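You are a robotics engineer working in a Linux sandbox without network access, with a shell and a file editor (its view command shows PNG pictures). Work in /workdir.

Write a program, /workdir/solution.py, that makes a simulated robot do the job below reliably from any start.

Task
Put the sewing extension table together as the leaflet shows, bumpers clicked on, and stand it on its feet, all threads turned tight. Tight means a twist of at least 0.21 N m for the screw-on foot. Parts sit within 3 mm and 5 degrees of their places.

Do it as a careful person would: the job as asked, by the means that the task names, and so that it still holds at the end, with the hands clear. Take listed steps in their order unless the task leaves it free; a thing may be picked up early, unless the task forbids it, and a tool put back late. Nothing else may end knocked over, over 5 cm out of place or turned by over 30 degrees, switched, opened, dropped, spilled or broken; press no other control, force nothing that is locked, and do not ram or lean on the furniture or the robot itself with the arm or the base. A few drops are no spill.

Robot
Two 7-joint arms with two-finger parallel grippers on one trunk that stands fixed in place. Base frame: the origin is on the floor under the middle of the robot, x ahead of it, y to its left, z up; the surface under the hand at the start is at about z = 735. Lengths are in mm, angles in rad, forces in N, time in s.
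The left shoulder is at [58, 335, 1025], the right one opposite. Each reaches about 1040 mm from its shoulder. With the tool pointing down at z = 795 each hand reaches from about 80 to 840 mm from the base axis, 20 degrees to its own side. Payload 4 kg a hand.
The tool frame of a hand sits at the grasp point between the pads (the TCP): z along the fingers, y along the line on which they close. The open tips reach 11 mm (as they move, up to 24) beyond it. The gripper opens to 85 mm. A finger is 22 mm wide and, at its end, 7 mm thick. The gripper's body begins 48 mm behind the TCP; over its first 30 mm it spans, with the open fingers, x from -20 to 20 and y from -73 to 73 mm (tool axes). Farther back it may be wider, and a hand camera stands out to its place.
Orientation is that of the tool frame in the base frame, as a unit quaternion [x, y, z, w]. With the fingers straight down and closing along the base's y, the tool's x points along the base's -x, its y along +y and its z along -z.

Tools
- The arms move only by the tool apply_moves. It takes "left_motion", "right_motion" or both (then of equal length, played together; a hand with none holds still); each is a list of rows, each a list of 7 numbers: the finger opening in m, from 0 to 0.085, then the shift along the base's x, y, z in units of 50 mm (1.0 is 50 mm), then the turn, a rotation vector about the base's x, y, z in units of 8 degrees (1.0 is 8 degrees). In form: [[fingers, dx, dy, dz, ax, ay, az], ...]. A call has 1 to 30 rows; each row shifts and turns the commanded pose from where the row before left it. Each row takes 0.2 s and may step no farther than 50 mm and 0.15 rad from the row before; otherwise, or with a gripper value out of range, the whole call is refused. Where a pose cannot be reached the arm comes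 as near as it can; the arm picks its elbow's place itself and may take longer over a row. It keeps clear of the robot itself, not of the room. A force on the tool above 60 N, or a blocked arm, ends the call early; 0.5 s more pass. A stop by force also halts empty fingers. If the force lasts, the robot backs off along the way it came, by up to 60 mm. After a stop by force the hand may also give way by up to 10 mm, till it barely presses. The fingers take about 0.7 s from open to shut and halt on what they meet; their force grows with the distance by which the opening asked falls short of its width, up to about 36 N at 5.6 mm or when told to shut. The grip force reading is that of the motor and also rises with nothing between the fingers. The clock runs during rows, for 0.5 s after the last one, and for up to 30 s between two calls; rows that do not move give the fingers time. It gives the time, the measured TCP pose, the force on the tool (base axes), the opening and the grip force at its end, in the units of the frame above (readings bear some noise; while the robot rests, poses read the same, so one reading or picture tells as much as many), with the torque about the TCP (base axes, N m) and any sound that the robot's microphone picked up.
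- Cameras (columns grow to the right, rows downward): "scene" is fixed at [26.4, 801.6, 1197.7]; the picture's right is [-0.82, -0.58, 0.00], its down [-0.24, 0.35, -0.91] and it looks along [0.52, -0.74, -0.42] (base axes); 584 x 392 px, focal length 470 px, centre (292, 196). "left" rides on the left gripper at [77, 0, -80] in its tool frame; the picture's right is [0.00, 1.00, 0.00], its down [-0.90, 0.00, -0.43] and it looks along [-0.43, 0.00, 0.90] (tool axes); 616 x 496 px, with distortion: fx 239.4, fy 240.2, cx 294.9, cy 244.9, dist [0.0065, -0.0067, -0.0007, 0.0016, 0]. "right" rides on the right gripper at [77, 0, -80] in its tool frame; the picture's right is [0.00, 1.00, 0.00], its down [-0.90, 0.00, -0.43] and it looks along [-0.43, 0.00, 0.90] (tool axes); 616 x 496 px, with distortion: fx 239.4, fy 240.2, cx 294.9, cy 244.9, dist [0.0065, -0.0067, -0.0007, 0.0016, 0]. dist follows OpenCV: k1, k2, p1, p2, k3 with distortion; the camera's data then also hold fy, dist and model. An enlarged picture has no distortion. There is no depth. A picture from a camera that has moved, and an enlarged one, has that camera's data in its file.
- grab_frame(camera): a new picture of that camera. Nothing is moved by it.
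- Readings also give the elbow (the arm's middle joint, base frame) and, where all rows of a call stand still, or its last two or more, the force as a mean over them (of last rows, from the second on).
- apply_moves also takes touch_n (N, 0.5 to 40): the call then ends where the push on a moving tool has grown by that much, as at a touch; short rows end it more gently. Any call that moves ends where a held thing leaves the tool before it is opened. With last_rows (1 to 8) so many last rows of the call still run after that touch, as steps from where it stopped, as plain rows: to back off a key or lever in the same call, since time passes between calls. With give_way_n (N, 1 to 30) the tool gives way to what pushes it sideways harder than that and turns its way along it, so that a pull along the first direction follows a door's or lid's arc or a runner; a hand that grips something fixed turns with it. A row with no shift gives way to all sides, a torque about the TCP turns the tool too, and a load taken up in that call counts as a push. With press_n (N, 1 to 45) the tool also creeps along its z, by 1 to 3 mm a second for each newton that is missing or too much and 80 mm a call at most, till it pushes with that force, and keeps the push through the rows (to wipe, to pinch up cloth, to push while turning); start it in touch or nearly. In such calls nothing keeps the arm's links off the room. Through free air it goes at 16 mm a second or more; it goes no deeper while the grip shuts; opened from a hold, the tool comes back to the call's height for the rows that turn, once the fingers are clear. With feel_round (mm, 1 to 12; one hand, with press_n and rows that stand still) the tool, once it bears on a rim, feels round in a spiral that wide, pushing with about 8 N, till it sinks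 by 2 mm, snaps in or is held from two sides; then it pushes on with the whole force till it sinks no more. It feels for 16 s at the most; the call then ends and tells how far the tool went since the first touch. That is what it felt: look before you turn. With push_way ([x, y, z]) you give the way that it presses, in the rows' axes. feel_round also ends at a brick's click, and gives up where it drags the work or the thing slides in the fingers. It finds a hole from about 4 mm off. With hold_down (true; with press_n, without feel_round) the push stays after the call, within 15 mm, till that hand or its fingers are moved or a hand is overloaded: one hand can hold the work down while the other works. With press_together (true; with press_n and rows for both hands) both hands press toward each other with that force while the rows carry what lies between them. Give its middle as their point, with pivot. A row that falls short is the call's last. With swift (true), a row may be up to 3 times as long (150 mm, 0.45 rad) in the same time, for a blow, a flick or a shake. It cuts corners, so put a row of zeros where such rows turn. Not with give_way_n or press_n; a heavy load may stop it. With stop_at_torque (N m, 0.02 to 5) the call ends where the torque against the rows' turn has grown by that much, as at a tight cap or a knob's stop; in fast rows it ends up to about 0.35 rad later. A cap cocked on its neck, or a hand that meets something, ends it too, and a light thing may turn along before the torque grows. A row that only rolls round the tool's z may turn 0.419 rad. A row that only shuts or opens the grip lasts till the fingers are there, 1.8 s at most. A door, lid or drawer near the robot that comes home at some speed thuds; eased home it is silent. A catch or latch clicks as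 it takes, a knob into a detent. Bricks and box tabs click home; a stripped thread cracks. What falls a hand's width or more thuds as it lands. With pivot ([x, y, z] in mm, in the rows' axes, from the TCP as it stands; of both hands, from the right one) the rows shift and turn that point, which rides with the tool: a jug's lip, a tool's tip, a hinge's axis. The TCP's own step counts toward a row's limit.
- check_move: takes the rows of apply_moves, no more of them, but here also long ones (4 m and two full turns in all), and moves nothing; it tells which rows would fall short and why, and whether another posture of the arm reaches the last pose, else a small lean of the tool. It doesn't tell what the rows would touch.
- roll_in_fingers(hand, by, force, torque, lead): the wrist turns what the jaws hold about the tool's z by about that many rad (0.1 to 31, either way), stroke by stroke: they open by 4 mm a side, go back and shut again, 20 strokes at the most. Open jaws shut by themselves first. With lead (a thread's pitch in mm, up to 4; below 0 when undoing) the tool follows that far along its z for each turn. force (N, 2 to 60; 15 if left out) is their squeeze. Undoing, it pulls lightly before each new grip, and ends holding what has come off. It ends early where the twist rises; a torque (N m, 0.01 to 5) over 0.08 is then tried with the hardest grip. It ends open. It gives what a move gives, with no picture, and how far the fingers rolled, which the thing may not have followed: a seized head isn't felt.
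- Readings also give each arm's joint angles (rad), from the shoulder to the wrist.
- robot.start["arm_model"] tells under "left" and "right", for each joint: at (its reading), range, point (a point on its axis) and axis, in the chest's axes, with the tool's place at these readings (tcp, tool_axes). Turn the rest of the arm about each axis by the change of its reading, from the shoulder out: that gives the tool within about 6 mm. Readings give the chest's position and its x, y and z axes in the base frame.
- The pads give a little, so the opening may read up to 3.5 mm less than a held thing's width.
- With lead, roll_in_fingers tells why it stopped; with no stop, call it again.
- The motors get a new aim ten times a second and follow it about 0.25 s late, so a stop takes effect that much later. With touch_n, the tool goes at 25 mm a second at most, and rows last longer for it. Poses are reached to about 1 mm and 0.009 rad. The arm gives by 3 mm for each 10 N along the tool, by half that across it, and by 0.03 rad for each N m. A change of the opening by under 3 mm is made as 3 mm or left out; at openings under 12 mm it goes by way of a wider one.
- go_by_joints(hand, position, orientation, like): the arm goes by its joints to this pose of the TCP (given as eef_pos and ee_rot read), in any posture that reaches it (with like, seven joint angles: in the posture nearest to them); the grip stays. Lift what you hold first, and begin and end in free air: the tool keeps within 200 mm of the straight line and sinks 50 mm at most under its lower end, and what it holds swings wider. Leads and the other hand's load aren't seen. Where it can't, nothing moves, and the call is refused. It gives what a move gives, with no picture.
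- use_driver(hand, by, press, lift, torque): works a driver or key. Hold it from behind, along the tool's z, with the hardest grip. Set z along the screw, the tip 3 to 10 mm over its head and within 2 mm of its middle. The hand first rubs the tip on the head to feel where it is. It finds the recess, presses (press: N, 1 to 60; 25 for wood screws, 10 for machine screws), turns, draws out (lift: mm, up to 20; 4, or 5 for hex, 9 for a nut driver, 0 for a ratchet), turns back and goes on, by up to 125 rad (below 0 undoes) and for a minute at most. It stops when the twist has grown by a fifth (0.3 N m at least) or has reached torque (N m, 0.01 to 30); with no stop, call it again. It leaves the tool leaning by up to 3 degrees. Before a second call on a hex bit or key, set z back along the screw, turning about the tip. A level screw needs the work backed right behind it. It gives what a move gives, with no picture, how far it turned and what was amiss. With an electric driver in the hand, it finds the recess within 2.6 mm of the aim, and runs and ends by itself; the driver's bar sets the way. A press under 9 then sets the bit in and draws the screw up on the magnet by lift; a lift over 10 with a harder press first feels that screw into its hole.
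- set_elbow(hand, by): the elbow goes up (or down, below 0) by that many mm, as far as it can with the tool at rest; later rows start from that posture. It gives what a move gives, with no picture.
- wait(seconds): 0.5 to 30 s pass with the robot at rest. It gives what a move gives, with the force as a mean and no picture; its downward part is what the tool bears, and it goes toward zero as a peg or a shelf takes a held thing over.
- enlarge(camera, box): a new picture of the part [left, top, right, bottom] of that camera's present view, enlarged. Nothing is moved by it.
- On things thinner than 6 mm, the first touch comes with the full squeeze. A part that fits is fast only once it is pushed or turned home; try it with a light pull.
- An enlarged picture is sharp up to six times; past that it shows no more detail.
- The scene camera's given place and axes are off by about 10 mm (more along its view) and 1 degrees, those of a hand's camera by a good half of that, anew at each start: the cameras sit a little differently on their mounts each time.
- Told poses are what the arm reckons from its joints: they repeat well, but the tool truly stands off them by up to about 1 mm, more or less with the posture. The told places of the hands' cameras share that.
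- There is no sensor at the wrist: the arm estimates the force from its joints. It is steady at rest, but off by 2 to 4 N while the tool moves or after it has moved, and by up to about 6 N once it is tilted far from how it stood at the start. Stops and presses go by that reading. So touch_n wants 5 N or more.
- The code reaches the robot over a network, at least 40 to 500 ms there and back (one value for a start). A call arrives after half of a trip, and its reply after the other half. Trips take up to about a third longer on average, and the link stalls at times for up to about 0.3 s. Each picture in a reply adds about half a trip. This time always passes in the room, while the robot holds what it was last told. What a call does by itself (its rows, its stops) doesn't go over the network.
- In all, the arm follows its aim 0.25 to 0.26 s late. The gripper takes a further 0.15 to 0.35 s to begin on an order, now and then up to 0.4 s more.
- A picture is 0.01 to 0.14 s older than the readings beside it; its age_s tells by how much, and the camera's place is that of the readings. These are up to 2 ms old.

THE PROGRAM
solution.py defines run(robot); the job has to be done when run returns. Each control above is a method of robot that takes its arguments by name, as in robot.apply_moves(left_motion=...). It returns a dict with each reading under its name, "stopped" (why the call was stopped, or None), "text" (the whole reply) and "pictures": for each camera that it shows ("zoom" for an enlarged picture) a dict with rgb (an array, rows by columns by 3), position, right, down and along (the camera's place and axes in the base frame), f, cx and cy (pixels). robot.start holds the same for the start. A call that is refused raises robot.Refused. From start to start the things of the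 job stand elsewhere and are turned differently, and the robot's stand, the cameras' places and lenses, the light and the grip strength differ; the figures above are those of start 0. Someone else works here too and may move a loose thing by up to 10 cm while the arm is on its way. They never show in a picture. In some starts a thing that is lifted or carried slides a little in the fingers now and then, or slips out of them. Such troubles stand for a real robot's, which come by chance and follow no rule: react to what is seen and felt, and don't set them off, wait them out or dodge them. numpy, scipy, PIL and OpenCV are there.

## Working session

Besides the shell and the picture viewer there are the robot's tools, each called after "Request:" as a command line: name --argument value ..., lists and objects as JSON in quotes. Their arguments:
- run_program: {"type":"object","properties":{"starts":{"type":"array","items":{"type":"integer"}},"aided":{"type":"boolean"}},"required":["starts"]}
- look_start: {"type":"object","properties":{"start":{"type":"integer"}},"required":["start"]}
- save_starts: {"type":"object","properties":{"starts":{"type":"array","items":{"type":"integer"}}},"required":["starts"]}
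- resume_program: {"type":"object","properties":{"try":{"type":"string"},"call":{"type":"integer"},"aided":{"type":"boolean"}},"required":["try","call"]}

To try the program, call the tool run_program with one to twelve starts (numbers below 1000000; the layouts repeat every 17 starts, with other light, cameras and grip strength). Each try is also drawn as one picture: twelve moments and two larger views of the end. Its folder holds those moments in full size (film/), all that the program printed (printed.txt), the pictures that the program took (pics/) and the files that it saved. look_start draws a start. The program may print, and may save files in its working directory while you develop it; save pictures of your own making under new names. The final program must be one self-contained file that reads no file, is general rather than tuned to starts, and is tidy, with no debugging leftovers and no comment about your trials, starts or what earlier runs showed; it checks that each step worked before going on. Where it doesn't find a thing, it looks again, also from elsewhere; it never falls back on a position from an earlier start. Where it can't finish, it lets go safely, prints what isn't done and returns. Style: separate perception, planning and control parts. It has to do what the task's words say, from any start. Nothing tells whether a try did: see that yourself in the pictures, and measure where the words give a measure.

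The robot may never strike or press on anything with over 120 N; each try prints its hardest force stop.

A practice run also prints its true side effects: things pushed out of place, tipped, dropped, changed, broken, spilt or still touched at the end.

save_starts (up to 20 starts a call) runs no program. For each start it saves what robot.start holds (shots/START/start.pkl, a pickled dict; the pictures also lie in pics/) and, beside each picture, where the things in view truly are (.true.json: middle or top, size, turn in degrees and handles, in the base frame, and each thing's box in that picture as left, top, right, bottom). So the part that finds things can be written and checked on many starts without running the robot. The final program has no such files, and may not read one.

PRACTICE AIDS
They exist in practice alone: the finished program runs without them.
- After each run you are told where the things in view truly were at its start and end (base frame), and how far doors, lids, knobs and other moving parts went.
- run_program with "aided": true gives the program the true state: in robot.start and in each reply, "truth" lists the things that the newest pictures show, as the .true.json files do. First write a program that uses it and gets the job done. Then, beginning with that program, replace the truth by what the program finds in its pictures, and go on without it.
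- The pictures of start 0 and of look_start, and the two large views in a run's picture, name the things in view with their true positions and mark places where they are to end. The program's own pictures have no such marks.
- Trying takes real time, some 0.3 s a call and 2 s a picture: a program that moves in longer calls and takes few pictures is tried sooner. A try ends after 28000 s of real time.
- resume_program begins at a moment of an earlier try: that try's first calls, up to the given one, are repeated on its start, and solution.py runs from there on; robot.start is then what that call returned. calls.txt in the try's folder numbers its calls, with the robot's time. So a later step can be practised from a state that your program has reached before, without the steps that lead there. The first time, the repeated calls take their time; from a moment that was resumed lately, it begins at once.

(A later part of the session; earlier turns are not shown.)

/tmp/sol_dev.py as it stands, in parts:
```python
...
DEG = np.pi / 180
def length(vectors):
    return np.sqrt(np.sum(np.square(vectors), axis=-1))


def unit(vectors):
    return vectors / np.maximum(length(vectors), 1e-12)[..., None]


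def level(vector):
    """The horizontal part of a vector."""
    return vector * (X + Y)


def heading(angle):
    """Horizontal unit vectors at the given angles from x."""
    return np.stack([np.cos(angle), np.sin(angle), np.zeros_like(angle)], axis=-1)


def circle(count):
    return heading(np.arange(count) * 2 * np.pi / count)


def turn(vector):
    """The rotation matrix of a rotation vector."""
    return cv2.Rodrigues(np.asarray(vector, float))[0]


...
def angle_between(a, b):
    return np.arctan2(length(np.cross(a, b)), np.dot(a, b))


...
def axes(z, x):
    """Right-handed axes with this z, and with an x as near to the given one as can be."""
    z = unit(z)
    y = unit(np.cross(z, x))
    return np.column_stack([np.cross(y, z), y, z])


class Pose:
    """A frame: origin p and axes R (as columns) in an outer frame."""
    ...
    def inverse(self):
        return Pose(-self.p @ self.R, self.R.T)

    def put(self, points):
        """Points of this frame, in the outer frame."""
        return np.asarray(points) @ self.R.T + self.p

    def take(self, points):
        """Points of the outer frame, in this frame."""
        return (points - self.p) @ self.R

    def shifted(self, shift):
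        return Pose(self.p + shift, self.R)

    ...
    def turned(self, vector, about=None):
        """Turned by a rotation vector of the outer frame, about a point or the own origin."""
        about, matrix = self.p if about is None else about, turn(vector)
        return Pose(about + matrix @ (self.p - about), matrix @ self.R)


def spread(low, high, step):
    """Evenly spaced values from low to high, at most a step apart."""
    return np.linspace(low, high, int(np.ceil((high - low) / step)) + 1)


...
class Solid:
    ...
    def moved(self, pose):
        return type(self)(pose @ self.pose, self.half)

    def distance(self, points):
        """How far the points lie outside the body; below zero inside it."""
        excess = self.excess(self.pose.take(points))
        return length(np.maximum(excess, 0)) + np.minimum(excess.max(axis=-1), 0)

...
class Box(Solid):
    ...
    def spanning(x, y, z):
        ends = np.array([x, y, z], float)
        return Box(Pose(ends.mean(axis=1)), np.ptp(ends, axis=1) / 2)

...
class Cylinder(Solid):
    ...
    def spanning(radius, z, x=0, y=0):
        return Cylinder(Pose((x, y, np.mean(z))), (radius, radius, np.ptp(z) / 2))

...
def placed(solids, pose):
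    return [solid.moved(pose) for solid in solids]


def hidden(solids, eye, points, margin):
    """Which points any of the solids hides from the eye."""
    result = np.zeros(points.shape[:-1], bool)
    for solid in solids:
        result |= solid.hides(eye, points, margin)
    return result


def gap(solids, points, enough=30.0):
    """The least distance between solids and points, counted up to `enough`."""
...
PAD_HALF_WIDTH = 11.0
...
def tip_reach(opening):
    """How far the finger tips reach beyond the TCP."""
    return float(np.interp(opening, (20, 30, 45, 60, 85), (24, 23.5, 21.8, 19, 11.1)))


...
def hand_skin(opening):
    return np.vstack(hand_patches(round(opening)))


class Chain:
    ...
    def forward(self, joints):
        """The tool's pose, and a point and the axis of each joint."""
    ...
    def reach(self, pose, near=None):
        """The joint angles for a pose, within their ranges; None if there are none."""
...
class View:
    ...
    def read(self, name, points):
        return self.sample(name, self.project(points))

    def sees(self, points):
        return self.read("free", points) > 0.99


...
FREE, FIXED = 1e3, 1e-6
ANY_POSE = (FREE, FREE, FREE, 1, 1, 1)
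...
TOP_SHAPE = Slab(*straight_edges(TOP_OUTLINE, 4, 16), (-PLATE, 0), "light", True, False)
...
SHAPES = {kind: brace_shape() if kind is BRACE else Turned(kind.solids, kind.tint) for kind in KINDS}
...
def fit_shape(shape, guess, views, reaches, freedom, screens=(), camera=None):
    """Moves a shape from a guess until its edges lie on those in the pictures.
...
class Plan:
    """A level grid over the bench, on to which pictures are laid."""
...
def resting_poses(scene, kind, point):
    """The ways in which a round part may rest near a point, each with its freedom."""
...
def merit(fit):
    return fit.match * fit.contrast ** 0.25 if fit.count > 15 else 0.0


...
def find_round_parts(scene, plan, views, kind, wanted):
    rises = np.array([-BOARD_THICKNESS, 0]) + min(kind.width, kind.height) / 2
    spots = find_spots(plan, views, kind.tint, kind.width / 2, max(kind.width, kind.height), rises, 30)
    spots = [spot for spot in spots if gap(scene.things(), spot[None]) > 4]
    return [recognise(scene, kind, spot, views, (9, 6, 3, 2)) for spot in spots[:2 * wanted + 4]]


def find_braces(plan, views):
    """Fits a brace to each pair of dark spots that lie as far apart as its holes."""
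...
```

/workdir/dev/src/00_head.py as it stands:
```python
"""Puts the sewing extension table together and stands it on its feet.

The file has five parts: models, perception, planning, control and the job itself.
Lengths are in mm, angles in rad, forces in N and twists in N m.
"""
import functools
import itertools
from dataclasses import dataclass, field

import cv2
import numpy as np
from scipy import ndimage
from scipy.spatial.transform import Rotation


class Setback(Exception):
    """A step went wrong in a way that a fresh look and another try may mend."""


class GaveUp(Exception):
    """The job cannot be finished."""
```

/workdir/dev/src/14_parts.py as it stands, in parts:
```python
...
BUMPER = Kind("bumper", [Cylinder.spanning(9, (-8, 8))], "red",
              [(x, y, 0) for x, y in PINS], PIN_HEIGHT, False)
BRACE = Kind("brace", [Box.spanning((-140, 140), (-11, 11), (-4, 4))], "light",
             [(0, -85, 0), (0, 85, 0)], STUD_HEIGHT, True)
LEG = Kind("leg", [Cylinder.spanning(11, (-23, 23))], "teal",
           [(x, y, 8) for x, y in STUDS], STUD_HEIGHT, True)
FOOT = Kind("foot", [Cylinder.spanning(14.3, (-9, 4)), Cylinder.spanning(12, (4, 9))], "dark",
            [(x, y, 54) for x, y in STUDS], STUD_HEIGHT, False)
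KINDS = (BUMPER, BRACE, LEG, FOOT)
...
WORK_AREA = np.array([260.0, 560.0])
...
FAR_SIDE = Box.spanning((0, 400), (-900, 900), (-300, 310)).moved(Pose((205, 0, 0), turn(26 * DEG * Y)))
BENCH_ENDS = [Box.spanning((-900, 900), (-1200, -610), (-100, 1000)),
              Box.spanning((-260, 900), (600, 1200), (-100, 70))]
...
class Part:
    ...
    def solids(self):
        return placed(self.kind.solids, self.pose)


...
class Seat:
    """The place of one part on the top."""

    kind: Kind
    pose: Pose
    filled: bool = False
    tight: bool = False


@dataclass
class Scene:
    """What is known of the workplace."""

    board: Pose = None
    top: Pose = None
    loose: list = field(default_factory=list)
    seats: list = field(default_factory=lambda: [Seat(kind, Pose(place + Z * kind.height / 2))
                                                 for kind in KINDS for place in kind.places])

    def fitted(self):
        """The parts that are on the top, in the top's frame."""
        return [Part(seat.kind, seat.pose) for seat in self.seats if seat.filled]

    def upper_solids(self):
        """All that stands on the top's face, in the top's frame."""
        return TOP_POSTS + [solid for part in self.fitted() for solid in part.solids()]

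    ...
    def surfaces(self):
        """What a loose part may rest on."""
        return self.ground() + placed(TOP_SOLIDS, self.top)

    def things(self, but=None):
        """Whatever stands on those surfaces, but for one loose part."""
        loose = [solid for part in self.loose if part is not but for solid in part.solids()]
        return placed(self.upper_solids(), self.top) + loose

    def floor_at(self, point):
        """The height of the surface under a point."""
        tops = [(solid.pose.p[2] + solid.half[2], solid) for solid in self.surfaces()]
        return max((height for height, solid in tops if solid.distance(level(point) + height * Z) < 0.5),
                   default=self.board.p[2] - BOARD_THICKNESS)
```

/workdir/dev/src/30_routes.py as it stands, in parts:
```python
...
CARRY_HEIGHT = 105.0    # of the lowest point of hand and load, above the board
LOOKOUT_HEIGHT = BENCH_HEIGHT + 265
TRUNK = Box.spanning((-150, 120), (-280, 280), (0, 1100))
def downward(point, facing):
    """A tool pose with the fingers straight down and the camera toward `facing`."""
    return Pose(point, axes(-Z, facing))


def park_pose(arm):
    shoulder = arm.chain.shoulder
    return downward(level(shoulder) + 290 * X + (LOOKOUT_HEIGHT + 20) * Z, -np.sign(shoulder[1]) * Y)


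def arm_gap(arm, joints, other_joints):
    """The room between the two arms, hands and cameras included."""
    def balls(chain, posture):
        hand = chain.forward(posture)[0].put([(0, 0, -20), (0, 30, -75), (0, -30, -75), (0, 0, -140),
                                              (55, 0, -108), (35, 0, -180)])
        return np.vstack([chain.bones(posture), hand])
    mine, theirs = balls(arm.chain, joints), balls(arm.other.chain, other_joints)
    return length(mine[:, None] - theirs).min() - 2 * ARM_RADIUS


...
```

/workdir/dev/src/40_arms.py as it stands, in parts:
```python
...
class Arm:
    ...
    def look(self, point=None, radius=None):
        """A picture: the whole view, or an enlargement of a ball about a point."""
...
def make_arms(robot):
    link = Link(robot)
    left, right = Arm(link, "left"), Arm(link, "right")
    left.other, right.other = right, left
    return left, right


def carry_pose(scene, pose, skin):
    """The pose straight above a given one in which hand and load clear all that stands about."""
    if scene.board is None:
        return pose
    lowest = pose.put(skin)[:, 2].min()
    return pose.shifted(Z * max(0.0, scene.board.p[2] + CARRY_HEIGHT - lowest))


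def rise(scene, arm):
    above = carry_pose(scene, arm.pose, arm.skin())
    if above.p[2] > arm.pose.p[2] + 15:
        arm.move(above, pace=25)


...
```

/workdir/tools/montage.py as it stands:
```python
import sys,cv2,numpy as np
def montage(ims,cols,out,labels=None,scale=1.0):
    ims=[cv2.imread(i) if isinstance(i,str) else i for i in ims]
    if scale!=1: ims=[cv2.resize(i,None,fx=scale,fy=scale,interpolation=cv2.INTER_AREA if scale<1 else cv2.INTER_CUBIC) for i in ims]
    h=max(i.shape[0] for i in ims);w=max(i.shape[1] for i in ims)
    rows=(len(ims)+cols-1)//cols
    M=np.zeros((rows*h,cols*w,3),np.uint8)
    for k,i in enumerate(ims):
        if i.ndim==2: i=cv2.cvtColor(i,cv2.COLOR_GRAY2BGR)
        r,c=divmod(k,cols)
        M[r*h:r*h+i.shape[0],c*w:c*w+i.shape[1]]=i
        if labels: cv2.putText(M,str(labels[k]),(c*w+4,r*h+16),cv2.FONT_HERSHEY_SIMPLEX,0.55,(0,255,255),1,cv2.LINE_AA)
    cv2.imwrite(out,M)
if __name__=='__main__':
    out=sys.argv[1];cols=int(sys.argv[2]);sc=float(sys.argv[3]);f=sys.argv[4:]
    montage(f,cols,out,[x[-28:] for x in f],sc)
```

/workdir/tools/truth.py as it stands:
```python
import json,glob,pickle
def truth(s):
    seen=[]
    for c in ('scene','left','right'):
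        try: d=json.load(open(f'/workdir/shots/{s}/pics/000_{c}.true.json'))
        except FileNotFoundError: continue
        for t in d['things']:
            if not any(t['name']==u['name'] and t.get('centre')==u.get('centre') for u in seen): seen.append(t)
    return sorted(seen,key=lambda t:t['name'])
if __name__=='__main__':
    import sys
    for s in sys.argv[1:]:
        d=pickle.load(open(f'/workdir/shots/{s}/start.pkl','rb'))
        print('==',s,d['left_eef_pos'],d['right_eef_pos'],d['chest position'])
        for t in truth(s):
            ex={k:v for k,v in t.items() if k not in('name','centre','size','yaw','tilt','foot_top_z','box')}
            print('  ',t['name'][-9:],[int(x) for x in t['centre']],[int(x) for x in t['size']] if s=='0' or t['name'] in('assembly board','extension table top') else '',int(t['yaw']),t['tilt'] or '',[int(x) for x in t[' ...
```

View /workdir/view/cl.png

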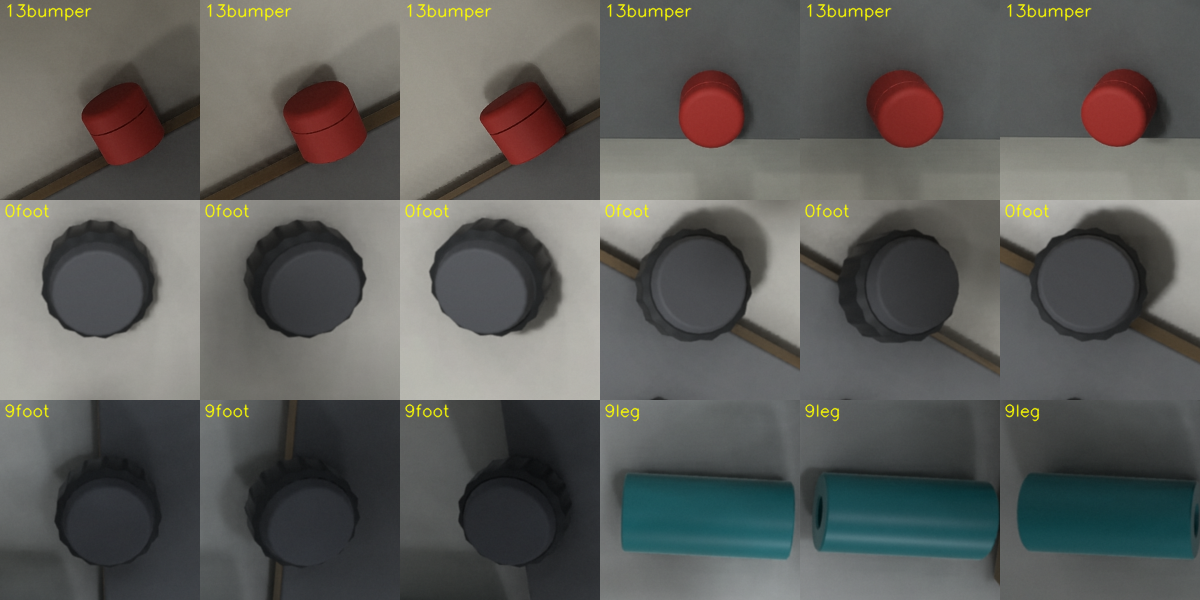

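```bash
cd /workdir/dev/src; cat > 26_locating.py <<'E'
# ======================================================================================
# Perception: locating the top and the parts
# ======================================================================================

SOME_MERIT, GOOD_MERIT = 0.5, 0.8
HOLE_MARK = 0.18


def locate_top(scene, views, screens=()):
    """The top's pose, found from its last known one; None if it is not there."""
    fit = fit_shape(TOP_SHAPE, scene.top, views, (9, 6, 3, 2, 1, 1), (FREE, FREE, 2, 0.002, 0.002, 1),
                    scene.things() + list(screens))
    if fit.match > 0.6 and fit.doubt < 0.5:
        return Pose(fit.pose.p, axes(Z, fit.pose.x))
    return None


def list_loose_parts(scene, views):
    """Notes in the scene the parts that are neither fitted nor held, as far as the views show them."""
    plan, scene.loose = Plan(scene.board, WORK_AREA, 2.0), []
    for kind in (BUMPER, LEG, BRACE, FOOT):
        wanted = scene.missing(kind)
        if wanted == 0:
            continue
        fits = find_braces(plan, views) if kind is BRACE else find_round_parts(scene, plan, views, kind, wanted)
        for fit in sorted(fits, key=merit, reverse=True):
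            ruled_out = any(length(fit.pose.p - point) < 12 for point in scene.blanks)
            if (scene.missing(kind) and merit(fit) > (GOOD_MERIT if ruled_out else SOME_MERIT)
                    and gap(scene.things(), fit.pose.p[None]) > 3):
                scene.loose.append(Part(kind, fit.pose))


def closed_end(scene, part, views):
    """The direction of the end without a hole, as far as an end shows; otherwise None."""
    sightings = []
    for end, view in itertools.product((-1, 1), views):
        face = part.pose.shifted(end * part.pose.z * part.kind.height / 2)
        rings = face.put(np.array([1.5, 0.36 * part.kind.width])[:, None, None] * circle(12))
        squareness = end * face.z @ unit(view.pose.p - face.p)
        covered = hidden(scene.surfaces() + scene.things(but=part), view.pose.p, rings, 0.5)
        if squareness > 0.25 and view.sees(rings).all() and not covered.any():
            middle, rim = np.median(view.read("dark", rings), axis=1)
            sightings.append((squareness, end, abs(middle - rim)))
    if not sightings:
        return None
    _, end, mark = max(sightings)
    return part.pose.z * (-end if mark > HOLE_MARK else end)


def upside_down(pose):
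    return pose.turned(np.pi * pose.x)


def examine_round_part(scene, part, views):
    shape, screens = SHAPES[part.kind], scene.things(but=part)

    def best_of(guesses, reaches):
        fits = [(fit_shape(shape, guess, views, reaches, freedom, screens), freedom) for guess, freedom in guesses]
        return max(fits, key=lambda entry: merit(entry[0]))

    fit, _ = best_of([(part.pose, (FREE, FREE, 3, 0.1, 0.1, 1)), *resting_poses(scene, part.kind, part.pose.p)],
                     (14, 9, 5, 3, 2))
    way = None if part.kind.reversible else closed_end(scene, Part(part.kind, fit.pose), views)
    way = fit.pose.z * np.sign(fit.pose.z @ part.pose.z + 1e-9) if way is None else way
    guesses = [(guess if guess.z @ way > 0 else upside_down(guess), freedom)
               for guess, freedom in resting_poses(scene, part.kind, fit.pose.p)]
    fit, freedom = best_of(guesses, (6, 4, 3, 2, 1))
    if merit(fit) < GOOD_MERIT:
        free = fit_shape(shape, fit.pose, views, (6, 4, 3, 2, 1), ANY_POSE, screens)
        if merit(free) > 1.3 * merit(fit):
            return free
    return fit_shape(shape, fit.pose, views, (2, 1, 1), freedom, screens)


def examine_brace(scene, part, views):
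    shape, screens = SHAPES[BRACE], scene.things(but=part)
    fit = fit_shape(shape, part.pose, views, (5, 4, 3, 2, 1.5), (FREE, FREE, 5, 0.3, 0.1, 0.1), screens)
    if abs(fit.pose.x[2]) > 1 * DEG or abs(fit.pose.y[2]) > 6 * DEG:
        return fit
    flat = Pose(fit.pose.p, axes(Z, fit.pose.x))
    return fit_shape(shape, flat, views, (2, 1.5, 1), (FREE, FREE, 2, FIXED, FIXED, 0.1), screens)


def examine(scene, part, views):
    """A loose part's pose as close views show it; None if it is not there."""
    fit = (examine_brace if part.kind is BRACE else examine_round_part)(scene, part, views)
    if merit(fit) < SOME_MERIT or fit.doubt > 1:
        return None
    return upside_down(fit.pose) if part.kind.reversible and fit.pose.z[2] < 0 else fit.pose


def locate_load(load, view, freedom):
    """Fits the held part in one view. The fit's pose is in the tool frame."""
    fit = fit_shape(SHAPES[load.kind], view.tool @ load.pose, [view], (4, 3, 2, 1, 1), freedom)
    fit.pose = view.tool.inverse() @ fit.pose
    return fit


def offset_from_seat(scene, seat, views):
    """How far a part lies from its seat, in the top's frame; None if it does not show there."""
    pose = scene.top @ seat.pose
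    screens = placed([solid for other in scene.seats if other.filled and other is not seat
                      for solid in placed(other.kind.solids, other.pose)], scene.top)
    fit = fit_shape(SHAPES[seat.kind], pose, views, (8, 5, 3, 2, 1), (0.4, 0.4, 10, 0.005, 0.005, 0.005), screens)
    return pose.take(fit.pose.p) if merit(fit) > SOME_MERIT else None
E
cat > 32_grips.py <<'E'
# ======================================================================================
# Planning: grips
# ======================================================================================

FLOOR_ROOM = 1.5        # left between the finger tips and what lies under them
SLACKS = (8.0, 4.0)     # left between each open finger and the part
MOST_LEAN = 61 * DEG
GRIP_DEPTH = {BUMPER: 5.0, BRACE: 2.4, LEG: 4.0, FOOT: 6.9}     # of the finger tips below the middle


def is_ready(part):
    """Whether a part stands as it will be fitted."""
    return angle_between(part.pose.z, Z) < 4 * DEG


def facings(kind, frame):
    """The ways in which an upright part's x may point within a frame without changing its look."""
    return [frame.x, -frame.x] if kind is BRACE else circle(24)


def upright_grips(kind):
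    """Tool poses, in the part's frame, from which it can be fitted."""
    offsets = (0, 25, -25, 50, -50) if kind is BRACE else (0,)
    return [downward((offset, 0, tip_reach(kind.width) - GRIP_DEPTH[kind]), X) for offset in offsets]


def closing_frames(part):
    """Copies of a part's pose that look alike, each with an axis along which the fingers may close."""
    pose = part.pose
    if part.kind is BRACE:
        return [(pose, Y), (pose, -Y)]
    if abs(pose.z[2]) > np.cos(6 * DEG):
        return [(Pose(pose.p, axes(pose.z, way)), Y) for way in circle(16)]
    pose = Pose(pose.p, axes(pose.z, Z))
    return [(pose, Y), (pose, -Y)] + ([(pose, Z), (pose, -Z)] if abs(pose.z[2]) < 0.2 else [])


def resting_ups(kind, across):
    """The directions in a part's frame that may point up when it is set down from a grip.

    Each comes with the number of quarter turns that the part then still needs.
    """
    if kind is BRACE:
        return [(Z, 0)]
    lying = [(X, 1), (-X, 1)]
    return lying if abs(across @ Z) else [(Z, 0), (-Z, 0 if kind.reversible else 2)] + lying


def underside(kind, up):
    """How far a part reaches below its middle with this direction up."""
    return -(kind.skin @ up).min()


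def contact_points(kind, across):
    """Points, in the plane through the part's middle, where pads can bear on it."""
    body = kind.solids[0]
    if kind is BRACE:
        return np.array([(x, 0, z) for x in spread(-140, 140, 4) for z in spread(-3.5, 3.5, 1)])
    if abs(across @ Z):
        return np.vstack([radius * circle(16) for radius in (0.6 * body.half[0], 0.85 * body.half[0])])
    return body.pose.put(spread(-body.half[2], body.half[2], 0.5)[:, None] * Z)


def deepest_grip(kind, frame, across, floors, width, slack):
    """Slides the tool from a frame at the part to where its pads cover most while its tips clear the floors.

    All is in the part's frame. Gives the tool's pose and the share of a full hold, or None.
    """
    along, depth = (grid.ravel() for grid in np.meshgrid(spread(-12, 12, 1.5), spread(-8, 10, 0.5)))
    tips = np.column_stack([along, 0 * along, depth])
    corners = np.array([(x, sign * y, 0) for x in (-PAD_HALF_WIDTH, 0, PAD_HALF_WIDTH) for sign in (-1, 1)
                        for y in (width / 2, width / 2 + 7, width / 2 + slack + 7)])
    points = frame.put(tips[:, None] + corners)
    clear = np.min([floor.distance(points).min(axis=1) for floor in floors], axis=0) >= FLOOR_ROOM
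    contacts = frame.take(contact_points(kind, across))
    contacts = contacts[abs(contacts[:, 0]) < (PAD_HALF_WIDTH if kind is BRACE else 99)]
    inside = np.minimum(PAD_HALF_WIDTH - abs(contacts[:, 0] - along[:, None]), depth[:, None] - contacts[:, 2])
    hold = np.clip(inside / 2, 0, 1).mean(axis=1) * clear
    best = np.argmax(hold - 0.004 * abs(along))
    if hold[best] < 0.25:
        return None
    return Pose(frame.put(tips[best] - tip_reach(width) * Z), frame.R), hold[best]


def free_grips(scene, part):
    """Grips for shifting or turning a part, best first: (pose of the part, tool in it, up, width, slack)."""
    kind, found = part.kind, []
    offsets = (0, 30, -30, 60, -60, 90, -90) if kind is BRACE else (0,)
    leans = (0, 12, -12) if kind is BRACE else (0, 15, -15, 30, -30, 38, -38, 45, -45, 52, -52)
    for (pose, across), offset, lean in itertools.product(closing_frames(part), offsets, leans):
        down = -Z if kind is BRACE else unit(np.cross(across, np.cross(across, Z @ pose.R)))
        frame = Pose(offset * X, axes(down, np.cross(across, down))).turned(lean * DEG * across)
        width = kind.height if abs(across @ Z) else kind.width
        floors = placed(scene.surfaces(), pose.inverse())
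        for up, turns_left in resting_ups(kind, across):
            last_lean = angle_between(-frame.z, up)
            if last_lean > MOST_LEAN:
                continue
            last_floor = Box.spanning((-300, 300), (-300, 300), (-50, 0)).moved(
                Pose(-up * underside(kind, up), axes(up, across)))
            for slack in SLACKS:
                grip = deepest_grip(kind, frame, across, floors + [last_floor], width, slack)
                if grip:
                    cost = (100 * turns_left + 20 * (1 - grip[1]) - 0.5 * slack + abs(offset) / 15
                            + 4 * ((lean * DEG) ** 2 + last_lean ** 2))
                    found.append((cost, pose, grip[0], up, width, slack))
    return [entry[1:] for entry in sorted(found, key=lambda entry: entry[0])]
E
cat > 34_transfers.py <<'E'
# ======================================================================================
# Planning: which hand takes which part where
# ======================================================================================

EASY_RADIUS = 470.0     # the distance from its shoulder at which a hand works best


@dataclass
class Load:
    """A part in a hand, and what is to become of it."""

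    kind: Kind
    pose: Pose          # in the tool frame
    width: float        # between the pads
    slack: float
    seat: Seat
    direct: bool        # whether it goes straight on to its seat, or is set down first
    up: np.ndarray      # the direction in its frame that points up when it is let go
    first_sight: Fit = None

    @property
    def opening(self):
        return self.width + 2 * self.slack


@dataclass
class Transfer:
    arm: "Arm"
    part: Part
    pick: Pose          # the tool's pose where it takes the part
    load: Load


class Berths:
    """Rates the poses in which an arm could work, coming down on them from above."""

    def __init__(self, scene, arm, but=None, other_joints=None):
        self.scene, self.arm = scene, arm
        self.things = scene.things(but) + placed(BENCH_ENDS, scene.board) + [TRUNK]
        self.surfaces, self.far_side = scene.surfaces(), placed([FAR_SIDE], scene.board)
        self.other_joints = arm.other.chain.reach(park_pose(arm.other)) if other_joints is None else other_joints

    def posture(self, tool):
        """The joint angles at a pose, if the arm can also rise from it without nearing the other one."""
        chain = self.arm.chain
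        low = chain.reach(tool)
        high = low is not None and chain.reach(carry_pose(self.scene, tool, hand_skin(30)))
        if low is None or high is None or abs(high - low).max() > 0.7:
            return None
        return high if min(arm_gap(self.arm, joints, self.other_joints) for joints in (low, high)) > 15 else None

    def cost(self, tool, opening):
        """How awkward a pose is for a hand with this opening; infinite if it is out of the question."""
        joints = self.posture(tool)
        if joints is None:
            return np.inf
        points = tool.put(hand_skin(opening))
        room = min(gap(self.things, points + rise * Z) for rise in (0, 15, 35))
        beyond = gap(self.far_side, points)
        if room < 2.5 or beyond < -25 or gap(self.surfaces, points) < 0.5:
            return np.inf
        return 40 / room + 0.2 * (30 - beyond) + 0.5 * abs(joints - self.arm.joints) @ (0, 0, 0, 0, 1, 1, 1)

    def best(self, tools, opening, extra=lambda tool: 0.0):
        """The least awkward of some poses; None if none will do."""
        costs = [self.cost(tool, opening) for tool in tools]
        costs = [cost + extra(tool) if cost < np.inf else cost for cost, tool in zip(costs, tools)]
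        return tools[int(np.argmin(costs))] if min(costs) < np.inf else None


def strain(arm, point):
    """How far a point lies from where an arm works best."""
    return abs(length(level(point - arm.chain.shoulder)) - EASY_RADIUS)


def arms_for(arms, point):
    return sorted(arms, key=lambda arm: strain(arm, point))


def seated_tool(scene, seat, facing, load_pose):
    """The tool's pose when a held part is in its seat with its x toward `facing`."""
    return Pose(scene.top.put(seat.pose.p), axes(Z, facing)) @ load_pose.inverse()


def plan_mounting(scene, arm, load, but=None):
    """The tool's pose in which a load is best put on its seat; None if there is none."""
    tools = [seated_tool(scene, load.seat, facing, load.pose) for facing in facings(load.kind, scene.top)]
    berths = Berths(scene, arm, but)
    if load.kind is FOOT:
        return berths.best(tools, load.opening, lambda tool: -10 * free_roll(berths, tool, load.opening))
    return berths.best(tools, load.opening, lambda tool: -tool.x @ unit(level(scene.top.p - tool.p)))


def free_spots(scene, kind, receiver, but):
    """Points on level floors with room round them, best for the receiving arm first."""
    grid = scene.board.put([(x, y, 0) for x in spread(-125, 125, 25) for y in spread(-350, 350, 25)])
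    room = np.min([np.hypot(*[solid.distance(grid + rise * Z) for rise in (10, 20)]) / np.sqrt(2)
                   for solid in scene.things(but)], axis=0)
    costs = [max(strain(receiver, point) - 110, 0) - min(space, 100) for point, space in zip(grid, room)]
    for point in grid[np.argsort(costs)]:
        floors = [scene.floor_at(point + shift) for shift in (22 if kind is BRACE else 32) * circle(8)]
        if np.ptp(floors) < 0.5:
            yield level(point) + floors[0] * Z


def plan_setting_down(scene, arm, load, but=None):
    """The tool's pose in which a load is best set down; None if there is none."""
    kind, berths = load.kind, Berths(scene, arm, but)
    receiver = arms_for((arm, arm.other), scene.top.put(load.seat.pose.p))[0]
    upright = Pose(-load.up * underside(kind, load.up), axes(load.up, load.pose.R[0] + 0.01 * load.pose.R[2])).inverse()
    spots = (spot for spot in free_spots(scene, kind, receiver, but) if strain(arm, spot) < 260)
    for spot in itertools.islice(spots, 60):
        tools = []
        for facing in circle(12) @ scene.board.R.T:
            pose = Pose(spot, axes(Z, facing)) @ upright
            points = pose.put(kind.skin)
            if gap(berths.things + berths.far_side, points) > 6 and gap(berths.surfaces, points) > -0.3:
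                tools.append(pose @ load.pose.inverse())
        best = berths.best(tools, load.opening) if tools else None
        if best is not None:
            return best
    return None


def plan_fitting(scene, arm, part, seat):
    """A transfer that takes a part straight to a seat; None if the arm cannot do that."""
    kind, berths = part.kind, Berths(scene, arm, but=part)
    for slack, grip in itertools.product(SLACKS, upright_grips(kind)):
        load = Load(kind, grip.inverse(), kind.width, slack, seat, True, Z)
        pick = berths.best([Pose(part.pose.p, axes(Z, facing)) @ grip for facing in facings(kind, part.pose)],
                           load.opening)
        if pick is not None and plan_mounting(scene, arm, load, but=part) is not None:
            return Transfer(arm, part, pick, load)
    return None


def plan_shifting(scene, arms, part, seat):
    """A transfer that turns a part toward upright, or takes it to a better place; None if there is none."""
    berths, tried = [Berths(scene, arm, but=part) for arm in arms], 0
    for (pose, grip, up, width, slack), each in itertools.product(free_grips(scene, part), berths):
        load = Load(part.kind, grip.inverse(), width, slack, seat, False, up)
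        if each.cost(pose @ grip, load.opening) < 12 + tried / 4:
            if plan_setting_down(scene, each.arm, load, but=part) is not None:
                return Transfer(each.arm, part, pose @ grip, load)
        tried += 1
    return None


def plan_for(scene, arms, part, seats):
    """The best transfer of one part by one of the arms, the first of the seats being preferred."""
    if is_ready(part):
        for seat in seats:
            for arm in sorted(arms, key=lambda arm: awkwardness(scene, arm, part, seat)):
                transfer = plan_fitting(scene, arm, part, seat)
                if transfer:
                    return transfer
    return plan_shifting(scene, arms_for(arms, part.pose.p), part, seats[0])


def awkwardness(scene, arm, part, seat):
    return (strain(arm, part.pose.p) ** 4 + strain(arm, scene.top.put(seat.pose.p)) ** 4) ** 0.25


def plan_next(scene, arms, kind):
    """The next transfer toward filling the seats of a kind; None if there is none."""
    parts, seats = [part for part in scene.loose if part.kind is kind], scene.open_seats(kind)
    costs = np.array([[min(awkwardness(scene, arm, part, seat) for arm in arms) ** 4 for seat in seats]
                      for part in parts]).reshape(len(parts), len(seats))
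    pairs = [(parts[i], seats[j]) for i, j in zip(*optimize.linear_sum_assignment(costs))]
    for part, seat in sorted(pairs, key=lambda pair: -pair[0].pose.p[1]):
        transfer = plan_for(scene, arms, part, [seat] + [other for other in seats if other is not seat])
        if transfer:
            return transfer
    return None
E
cat > 36_strokes.py <<'E'
# ======================================================================================
# Planning: screwing
# ======================================================================================

PITCH = 1.25
ROLL_STEP = 0.15
ROLLING_OPENING = FOOT.width + 7
CAGE_OPENING = FOOT.width + 3
LEAST_HOLD_DISTANCE = 240.0


def free_roll(berths, tool, opening):
    """How far the tool can roll clockwise from a pose by its last joint."""
    arm, joints = berths.arm, berths.arm.chain.reach(tool)
    sense = np.sign(arm.chain.forward(joints)[2][6] @ tool.z)
    most = arm.chain.high[6] - joints[6] if sense > 0 else joints[6] - arm.chain.low[6]
    for roll in np.arange(0, most, 2 * ROLL_STEP):
        points = tool.turned(roll * tool.z).put(hand_skin(opening))
        if (gap(berths.things, points) < 2.5 or gap(berths.far_side, points) < -10
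                or arm_gap(arm, joints + sense * roll * np.eye(7)[6], berths.other_joints) < 15):
            return max(roll - 2 * ROLL_STEP, 0.0)
    return most


def over_foot(scene, seat, facing):
    """The tool's pose round a foot on its stud, with the pads reaching past its underside."""
    return downward(scene.top.put(seat.pose.p) + Z * (tip_reach(FOOT.width) - FOOT.height / 2 - 1), facing)


@dataclass
class Screwing:
    """One hand turns a foot while the other keeps the top from turning along."""

    arm: "Arm"
    facing: np.ndarray      # where the turning hand's camera points at the start of a stroke, in the top's frame
    stroke: float
    held: Seat
    held_facing: np.ndarray


def plan_screwing(scene, arms, seat):
    """The best way to screw a foot home; None if there is none."""
    options = []
    for arm, held, sign in itertools.product(arms, scene.seats, (-1, 1)):
        away = held.pose.p - seat.pose.p
        if held.kind is not FOOT or length(away) < LEAST_HOLD_DISTANCE:
            continue
        hold = over_foot(scene, held, sign * scene.top.R @ away)
        hold_berths = Berths(scene, arm.other)
        if hold_berths.cost(hold, FOOT.width + 2 * SLACKS[0]) == np.inf:
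            continue
        berths = Berths(scene, arm, other_joints=arm.other.chain.reach(hold))
        for facing in circle(24):
            tool = over_foot(scene, seat, scene.top.R @ facing)
            if berths.cost(tool, ROLLING_OPENING) < np.inf:
                stroke = free_roll(berths, tool, ROLLING_OPENING)
                room = arm_gap(arm, arm.chain.reach(tool), berths.other_joints)
                cost = -stroke - min(room, 100) / 50 + (strain(arm, tool.p) + strain(arm.other, hold.p)) / 200
                options.append((cost, Screwing(arm, facing, stroke, held, sign * unit(away))))
    options = [option for option in options if option[1].stroke > 1.2]
    return min(options, key=lambda option: option[0])[1] if options else None
E
python3 - <<'E'
import re
p='00_head.py'; s=open(p).read(); s=s.replace("from scipy import ndimage","from scipy import ndimage, optimize"); open(p,'w').write(s)
p='14_parts.py'; s=open(p).read()
s=s.replace('''    filled: bool = False
    tight: bool = False
''','''    filled: bool = False
    turned: float = 0.0     # how far a foot has been screwed on
    tight: bool = False
''')
s=s.replace('''    loose: list = field(default_factory=list)
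''','''    loose: list = field(default_factory=list)
    held: list = field(default_factory=list)        # the kinds of the parts that are in a hand
    blanks: list = field(default_factory=list)      # where a closer look found no part
''')
s=s.replace('''    def fitted(self):''','''    def open_seats(self, kind):
        return [seat for seat in self.seats if seat.kind is kind and not seat.filled]

    def missing(self, kind):
        """How many parts of a kind are not accounted for."""
        return len(self.open_seats(kind)) - self.held.count(kind) - sum(part.kind is kind for part in self.loose)

    def relevel(self, rise):
        """Lifts everything, so that heights agree with what the working arm has just measured."""
        self.board, self.top = self.board.shifted(rise * Z), self.top.shifted(rise * Z)
        for part in self.loose:
            part.pose = part.pose.shifted(rise * Z)

    def fitted(self):''')
open(p,'w').write(s)
p='30_routes.py'; s=open(p).read()
s=s.replace('''    shoulder = arm.chain.shoulder
    return downward(level(shoulder) + 290 * X + (LOOKOUT_HEIGHT + 20) * Z, -np.sign(shoulder[1]) * Y)
''','''    """Where a hand waits: drawn in, and on the left, where there is no wall, also swung aside."""
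    bearing, facing = (40 * DEG, -Y) if arm.side == "left" else (0.0, Y)
    return downward(level(arm.chain.shoulder) + 290 * heading(bearing) + (LOOKOUT_HEIGHT + 20) * Z, facing)
''')
s=s.replace('''def arm_gap(''','''def carry_pose(scene, pose, skin):
    """The pose straight above a given one in which hand and load clear all that stands about."""
    if scene.board is None:
        return pose
    lowest = pose.put(skin)[:, 2].min()
    return pose.shifted(Z * max(0.0, scene.board.p[2] + CARRY_HEIGHT - lowest))


def arm_gap(''')
open(p,'w').write(s)
p='40_arms.py'; s=open(p).read()
a=s.index('def carry_pose'); b=s.index('def rise(')
s=s[:a]+s[b:]
open(p,'w').write(s)
E
cat > /workdir/dev/fake.py <<'E'
"""offline scenes from the saved truth"""
import sys,pickle,time; sys.path.insert(0,'/workdir/dev')
from data import *
from truth import truth
class FakeRobot:
    def __init__(s,st): s.start=pickle.load(open(f'/workdir/shots/{st}/start.pkl','rb'))
def set_joints(arm,q):
    p=arm.chain.forward(q)[0]; r=arm.link.readings
    r[arm.side+'_joint angles']=list(q); r[arm.side+'_eef_pos']=list(p.p); r[arm.side+'_ee_rot']=list(Rotation.from_matrix(p.R).as_quat())
def fake(st):
    arms=make_arms(FakeRobot(st)); scene=Scene(); T=truth(st)
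    for t in T:
        c=np.array(t['centre'],float); yw=t['yaw']*DEG
        if 'board' in t['name']: scene.board=Pose((*c[:2],744),turn(Z*(yw+np.pi/2)))
        elif 'table top' in t['name']: scene.top=Pose((*c[:2],749.5),turn(Z*yw))
    for t in T:
        c=np.array(t['centre'],float); yw=t['yaw']*DEG
        for k in KINDS:
            if t['name'].endswith(k.name):
                pose=Pose(c,turn(Z*yw))
                if t['tilt']>2:
                    u=unit(np.array(t['foot_top_z'],float)[:3]) if 0 else None
                    pose.tilt=t['tilt']
                p=Part(k,pose); p.truth=t; scene.loose.append(p)
    for a in arms: set_joints(a,a.chain.reach(park_pose(a)))
    return scene,arms
E
cd /workdir; python3 - <<'E'
import sys; sys.path.insert(0,'dev')
from fake import *
for st in range(17):
    for t in truth(st):
        if t['tilt']>2 and 'leaflet' not in t['name']: print(st,{k:v for k,v in t.items() if k!='box'})
E
```

```text
0 {'name': 'screw-on foot', 'centre': [709.0, -134.0, 750.0], 'size': [29.0, 29.0, 18.0], 'yaw': 46.0, 'tilt': 27, 'foot_top_z': [732.0, 767.0]}
0 {'name': 'table brace', 'centre': [711.0, 239.0, 745.0], 'size': [280.0, 22.0, 8.0], 'yaw': -84.0, 'tilt': 15, 'foot_top_z': [735.0, 756.0]}
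1 {'name': 'red bumper', 'centre': [354.0, 267.0, 744.0], 'size': [18.0, 18.0, 16.0], 'yaw': -89.0, 'tilt': 90, 'foot_top_z': [734.0, 754.0]}
3 {'name': 'table brace', 'centre': [583.0, -311.0, 748.0], 'size': [280.0, 22.0, 8.0], 'yaw': -86.0, 'tilt': 4, 'foot_top_z': [735.0, 760.0]}
4 {'name': 'screw-on foot', 'centre': [434.0, 541.0, 744.0], 'size': [29.0, 29.0, 18.0], 'yaw': 73.0, 'tilt': 180, 'foot_top_z': [735.0, 753.0]}
5 {'name': 'screw-on foot', 'centre': [303.0, 201.0, 750.0], 'size': [29.0, 29.0, 18.0], 'yaw': 109.0, 'tilt': 34, 'foot_top_z': [732.0, 768.0]}
5 {'name': 'screw-on foot', 'centre': [658.0, -164.0, 750.0], 'size': [29.0, 29.0, 18.0], 'yaw': -128.0, 'tilt': 28, 'foot_top_z': [732.0, 767.0]}
7 {'name': 'screw-on foot', 'centre': [531.0, 494.0, 750.0], 'size': [29.0, 29.0, 18.0], 'yaw': 91.0, 'tilt': 33, 'foot_top_z': [735.0, 766.0]}
7 {'name': 'screw-on foot', 'centre': [388.0, -325.0, 749.0], 'size': [29.0, 29.0, 18.0], 'yaw': 29.0, 'tilt': 24, 'foot_top_z': [733.0, 765.0]}
9 {'name': 'table leg', 'centre': [580.0, 522.0, 745.0], 'size': [22.0, 22.0, 46.0], 'yaw': 87.0, 'tilt': 90, 'foot_top_z': [731.0, 760.0]}
10 {'name': 'table leg', 'centre': [679.0, 11.0, 745.0], 'size': [22.0, 22.0, 46.0], 'yaw': -98.0, 'tilt': 90, 'foot_top_z': [731.0, 760.0]}
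12 {'name': 'screw-on foot', 'centre': [423.0, -355.0, 750.0], 'size': [29.0, 29.0, 18.0], 'yaw': 61.0, 'tilt': 37, 'foot_top_z': [732.0, 769.0]}
12 {'name': 'table leg', 'centre': [507.0, -383.0, 745.0], 'size': [22.0, 22.0, 46.0], 'yaw': -1.0, 'tilt': 90, 'foot_top_z': [731.0, 760.0]}
13 {'name': 'red bumper', 'centre': [709.0, 325.0, 744.0], 'size': [18.0, 18.0, 16.0], 'yaw': 88.0, 'tilt': 90, 'foot_top_z': [734.0, 754.0]}
15 {'name': 'screw-on foot', 'centre': [366.0, 113.0, 750.0], 'size': [29.0, 29.0, 18.0], 'yaw': 113.0, 'tilt': 32, 'foot_top_z': [732.0, 768.0]}
16 {'name': 'screw-on foot', 'centre': [614.0, -307.0, 750.0], 'size': [29.0, 29.0, 18.0], 'yaw': 28.0, 'tilt': 33, 'foot_top_z': [732.0, 768.0]}
```

```bash
cd /workdir; python3 - <<'E'
p='dev/fake.py'; s=open(p).read()
a=s.index("                if t['tilt']>2:"); b=s.index("                p=Part(k,pose)")
s=s[:a]+'''                tl=t['tilt']*DEG
                if tl>2*DEG:
                    l=scene.board.take(c); out=scene.board.R@(np.sign(l[0])*X if 170-abs(l[0])<400-abs(l[1]) else np.sign(l[1])*Y)
                    if t['tilt']>85: pose=pose.turned(tl*pose.x)
                    elif k is BRACE:
                        best=None
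                        for r in np.arange(-16,17,1.):
                            for q in np.arange(-4,4.1,.25):
                                P=pose.turned(r*DEG*pose.x).turned(q*DEG*pose.y); g=abs(gap(scene.surfaces(),P.put(k.skin)))+abs(angle_between(P.z,Z)-tl)/DEG*.3
                                if best is None or g<best[0]: best=(g,P)
                        pose=best[1]
                    else: pose=pose.turned(tl*np.cross(Z,out))
                pose=pose.shifted(-Z*gap(scene.surfaces(),pose.put(k.skin)))
'''+s[b:]
open(p,'w').write(s)
E
cat > /tmp/plan.py <<'E'
import sys; sys.path.insert(0,'/workdir/dev')
from fake import *
def lean(p): return np.degrees(angle_between(-p.z,Z))
for st in map(int,sys.argv[1:]):
    scene,arms=fake(st); out=[]; t0=time.time(); worst=0
    for kind in KINDS:
        for n in range(14):
            if not scene.open_seats(kind): break
            t=time.time(); T=plan_next(scene,arms,kind); worst=max(worst,time.time()-t)
            if T is None: out.append(f'NO PLAN {kind.name}'); break
            a,L=T.arm,T.load; scene.loose.remove(T.part)
            if L.direct: L.seat.filled=True; out.append(a.side[0].upper()+(f'{L.pose.p[0]:+.0f}' if abs(L.pose.p[0])>1 else '')+('s' if L.slack<8 else ''))
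            else:
                P=plan_setting_down(scene,a,L); new=P@L.pose
                if kind.reversible and new.z[2]<-.5: new=upside_down(new)
                scene.loose.append(Part(kind,new))
                out.append(f'[{a.side[0]} {kind.name} {T.part.pose.p[:2].round()} t{np.degrees(angle_between(T.part.pose.z,Z)):.0f}->{new.p.round()} t{np.degrees(angle_between(new.z,Z)):.0f} lean {lean(T.pick):.0f}/{lean(P):.0f} w{L.width:.0f}+{L.slack:.0f}]')
        out.append('|')
    for s in scene.seats:
        if s.kind is FOOT:
            t=time.time(); p=plan_screwing(scene,arms,s); worst=max(worst,time.time()-t)
            out.append('NOSCREW' if p is None else f'{p.arm.side[0]}{p.stroke:.1f}/{length(p.held.pose.p-s.pose.p):.0f}')
    print(st,' '.join(out),'%.0fs worst %.1f'%(time.time()-t0,worst),flush=True)
E
python3 /tmp/plan.py 0 1 2 3 4 5 6 7 8 > /tmp/p1.txt 2>&1 & python3 /tmp/plan.py 9 10 11 12 13 14 15 16 > /tmp/p2.txt 2>&1; wait; cat /tmp/p1.txt /tmp/p2.txt
```

```text
0 L R | R NO PLAN brace | L L R R | L L [r foot [ 709. -134.] t27->[ 405. -225.  753.] t0 lean 0/27 w29+8] R R | l5.7/250 l5.8/302 r5.8/250 r5.6/302 14s worst 2.2
1 [r bumper [354. 267.] t90->[534. 130. 758.] t0 lean 30/60 w18+8] L R | L R | L L R R | L L R R | l5.6/250 l5.8/302 r5.7/250 r5.6/302 13s worst 2.3
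2 R R | R R | [l leg [304. 376.] t0->[555. 200. 767.] t0 lean 15/15 w22+8] L L R R | R L R R | l5.8/302 l5.8/250 r5.8/302 r5.8/250 17s worst 3.9
3 R [l bumper [252. -92.] t0->[ 316. -185.  752.] t0 lean 15/15 w18+8] R | L [r brace [ 583. -311.] t4->[ 390. -134.  748.] t0 lean 4/0 w22+8] R | L L L R | L L L R | l5.7/250 l5.8/302 r5.8/302 r5.8/250 17s worst 4.7
4 R L | L R | L L L R | [l foot [434. 541.] t180->[ 586. -158.  758.] t90 lean 52/38 w29+8] L [r foot [ 586. -158.] t90->[ 585. -183.  758.] t90 lean 0/0 w29+8] R [r foot [ 585. -183.] t90->[ 585. -183.  753.] t0 lean 30/60 w29+8] R R | l5.8/250 l5.7/302 r5.9/302 r5.8/250 19s worst 3.9
5 L R | L R | L L R R | L [r foot [303. 201.] t34->[ 355. -150.  753.] t0 lean 15/19 w29+8] L [r foot [ 658. -164.] t28->[ 405. -200.  753.] t0 lean 15/13 w29+8] R R | r5.9/302 l5.8/302 r5.9/302 l5.6/302 13s worst 3.2
6 R [l bumper [ 261. -279.] t0->[384.  39. 758.] t0 lean 15/15 w18+8] L | L R | [l leg [255. 418.] t0->[504. 316. 767.] t0 lean 15/15 w22+8] L R R R | L R R R | l5.8/302 l5.8/250 r5.8/302 r5.7/250 19s worst 3.8
7 [l bumper [246. 441.] t0->[339. 109. 758.] t0 lean 15/15 w18+8] L R | L-50 R | L L R R | [l foot [531. 494.] t33->[ 469. -189.  753.] t0 lean 15/18 w29+8] L R [l foot [ 266. -232.] t0->[ 495. -238.  753.] t0 lean 15/15 w29+8] R [r foot [ 388. -325.] t24->[ 493. -138.  753.] t0 lean 15/9 w29+8] R | r5.7/302 l5.7/302 r5.7/250 l5.9/302 26s worst 4.5
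8 L R | L+25 R | L L [r leg [ 260. -199.] t0->[ 404. -176.  767.] t0 lean 15/15 w22+8] R R | L L R [r foot [ 314. -335.] t0->[ 504. -176.  753.] t0 lean 15/15 w29+8] R | NOSCREW NOSCREW l5.7/302 r5.8/302 20s worst 4.2
9 R R | L-50 R | L [l leg [580. 522.] t90->[399. -85. 755.] t90 lean 0/0 w22+8] L L [r leg [399. -85.] t90->[399. -85. 767.] t0 lean 30/60 w22+8] R | L L R [r foot [ 333. -207.] t0->[ 277. -189.  753.] t0 lean 0/0 w29+8] [r foot [ 277. -189.] t0->[ 277. -189.  753.] t0 lean 0/0 w29+8] [r foot [ 277. -189.] t0->[ 277. -189.  753.] t0 lean 0/0 w29+8] [r foot [ 277. -189.] t0->[ 277. -189.  753.] t0 lean 0/0 w29+8] [r foot [ 277. -189.] t0->[ 277. -189.  753.] t0 lean 0/0 w29+8] [r foot [ 277. -189.] t0->[ 277. -189.  753.] t0 lean 0/0 w29+8] [r foot [ 277. -189.] t0->[ 277. -189.  753.] t0 lean 0/0 w29+8] [r foot [ 277. -189.] t0->[ 277. -189.  753.] t0 lean 0/0 w29+8] [r foot [ 277. -189.] t0->[ 277. -189.  753.] t0 lean 0/0 w29+8] [r foot [ 277. -189.] t0->[ 277. -189.  753.] t0 lean 0/0 w29+8] [r foot [ 277. -189.] t0->[ 277. -189.  753.] t0 lean 0/0 w29+8] | l5.9/250 l5.7/302 r5.7/302 r5.7/250 61s worst 4.3
10 L R | L L | L L [r leg [679.  11.] t90->[430. 150. 772.] t0 lean 30/60 w22+4] L R | L L L R | l5.7/250 l5.7/302 r5.8/302 r5.7/250 20s worst 5.5
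11 L R | L-25 R | L L R R | L L L R | l5.8/250 l5.6/302 r5.7/302 r5.6/250 13s worst 2.3
12 R R | L R | L L R [r leg [ 507. -383.] t90->[ 505. -200.  767.] t0 lean 30/60 w22+8] R | L L R [r foot [ 423. -355.] t37->[ 505. -200.  753.] t0 lean 15/22 w29+8] R | l5.8/302 l5.9/250 r5.9/302 r5.8/250 20s worst 7.5
13 [l bumper [709. 325.] t90->[480. 400. 753.] t90 lean 0/0 w18+8] [l bumper [480. 400.] t90->[480. 400. 752.] t0 lean 30/60 w18+8] L R | L L | L L R R | L L R R | r5.7/302 r5.8/250 l5.8/302 l5.8/250 13s worst 2.3
14 L R | L R | L L L R | L R L L | l5.9/250 l5.8/302 r5.9/302 r5.8/250 13s worst 2.5
15 L R | L R | L L R R | L [r foot [366. 113.] t32->[447. 289. 753.] t0 lean 15/17 w29+8] L R R | l5.8/250 l5.7/302 r5.7/250 r5.8/302 13s worst 2.3
16 L R | L R | L L R R | L R [r foot [ 614. -307.] t33->[ 539. -218.  753.] t0 lean 0/33 w29+8] R R | l5.8/302 l5.9/250 r5.6/302 r5.8/250 14s worst 2.6
```

```bash
cd /workdir; python3 - <<'E'
import sys; sys.path.insert(0,'dev')
from fake import *
for st in range(17):
    T=truth(st); b=[t for t in T if 'board' in t['name']][0]; l=[t for t in T if 'leaflet' in t['name']]
    top=[t for t in T if 'table top' in t['name']][0]
    far=max(t['centre'][0] for t in T if 'leaflet' not in t['name'])-b['centre'][0]
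    print(st,[(np.array(x['centre'])-b['centre'],x['size'],x['yaw'],x['tilt']) for x in l],'far part',far,[t['name'] for t in T if not any(k in t['name'] for k in ('bumper','brace','leg','foot','table top','board','leaflet'))])
scene,arms=fake(0)
p=[p for p in scene.loose if p.kind is BRACE and p.pose.p[0]>700][0]; print(p.pose.p,p.pose.R)
G=free_grips(scene,p); print(len(G))
for g in G[:6]:
    print(g[1].p,g[3:],[Berths(scene,a,p).cost(g[0]@g[1],g[3]+2*g[4]) for a in arms])
E
python3 tools/montage.py view/m.png 2 1 shots/8/pics/000_scene.png shots/8/pics/000_right.png shots/0/pics/000_left.png shots/13/pics/000_scene.png
```

```text
0 [(array([350., -95., 129.]), [420.0, 193.0, 265.0], -84.0, 0)] far part 181.0 []
1 [] far part 170.0 []
2 [(array([328., -24., 129.]), [420.0, 193.0, 265.0], -93.0, 0)] far part 167.0 []
3 [] far part 164.0 []
4 [(array([326.,  74., 129.]), [420.0, 193.0, 265.0], -84.0, 0)] far part 140.0 []
5 [(array([385.,  76., 129.]), [420.0, 193.0, 265.0], -103.0, 0)] far part 178.0 []
6 [(array([347., 131., 129.]), [420.0, 193.0, 265.0], -93.0, 0)] far part 165.0 []
7 [(array([ 353., -107.,  129.]), [420.0, 193.0, 265.0], -95.0, 0)] far part 142.0 []
8 [(array([367.,  37., 129.]), [420.0, 193.0, 265.0], -87.0, 0)] far part 157.0 []
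9 [(array([329., -66., 129.]), [420.0, 193.0, 265.0], -81.0, 0)] far part 189.0 ['short slat']
10 [] far part 199.0 []
11 [] far part 139.0 []
12 [(array([352., -38., 129.]), [420.0, 193.0, 265.0], -73.0, 0)] far part 157.0 []
13 [] far part 179.0 []
14 [(array([395.,  58., 129.]), [420.0, 193.0, 265.0], -93.0, 0)] far part 156.0 []
15 [] far part 164.0 []
16 [(array([358., -41., 129.]), [420.0, 193.0, 265.0], -76.0, 0)] far part 175.0 []
[711.   239.   745.37] [[ 0.1   0.96  0.26]
 [-0.99  0.11  0.  ]
 [-0.03 -0.26  0.97]]
68
[ 0.   0.  21.4] (np.float64(22.0), 4.0) [inf, inf]
[ 0.   0.  21.4] (np.float64(22.0), 4.0) [inf, inf]
[ 0.   0.  22.4] (np.float64(22.0), 8.0) [inf, inf]
[ 0.   0.  22.4] (np.float64(22.0), 8.0) [inf, inf]
[-60.    0.   21.4] (np.float64(22.0), 8.0) [inf, inf]
[-60.    0.   21.4] (np.float64(22.0), 8.0) [inf, inf]
```

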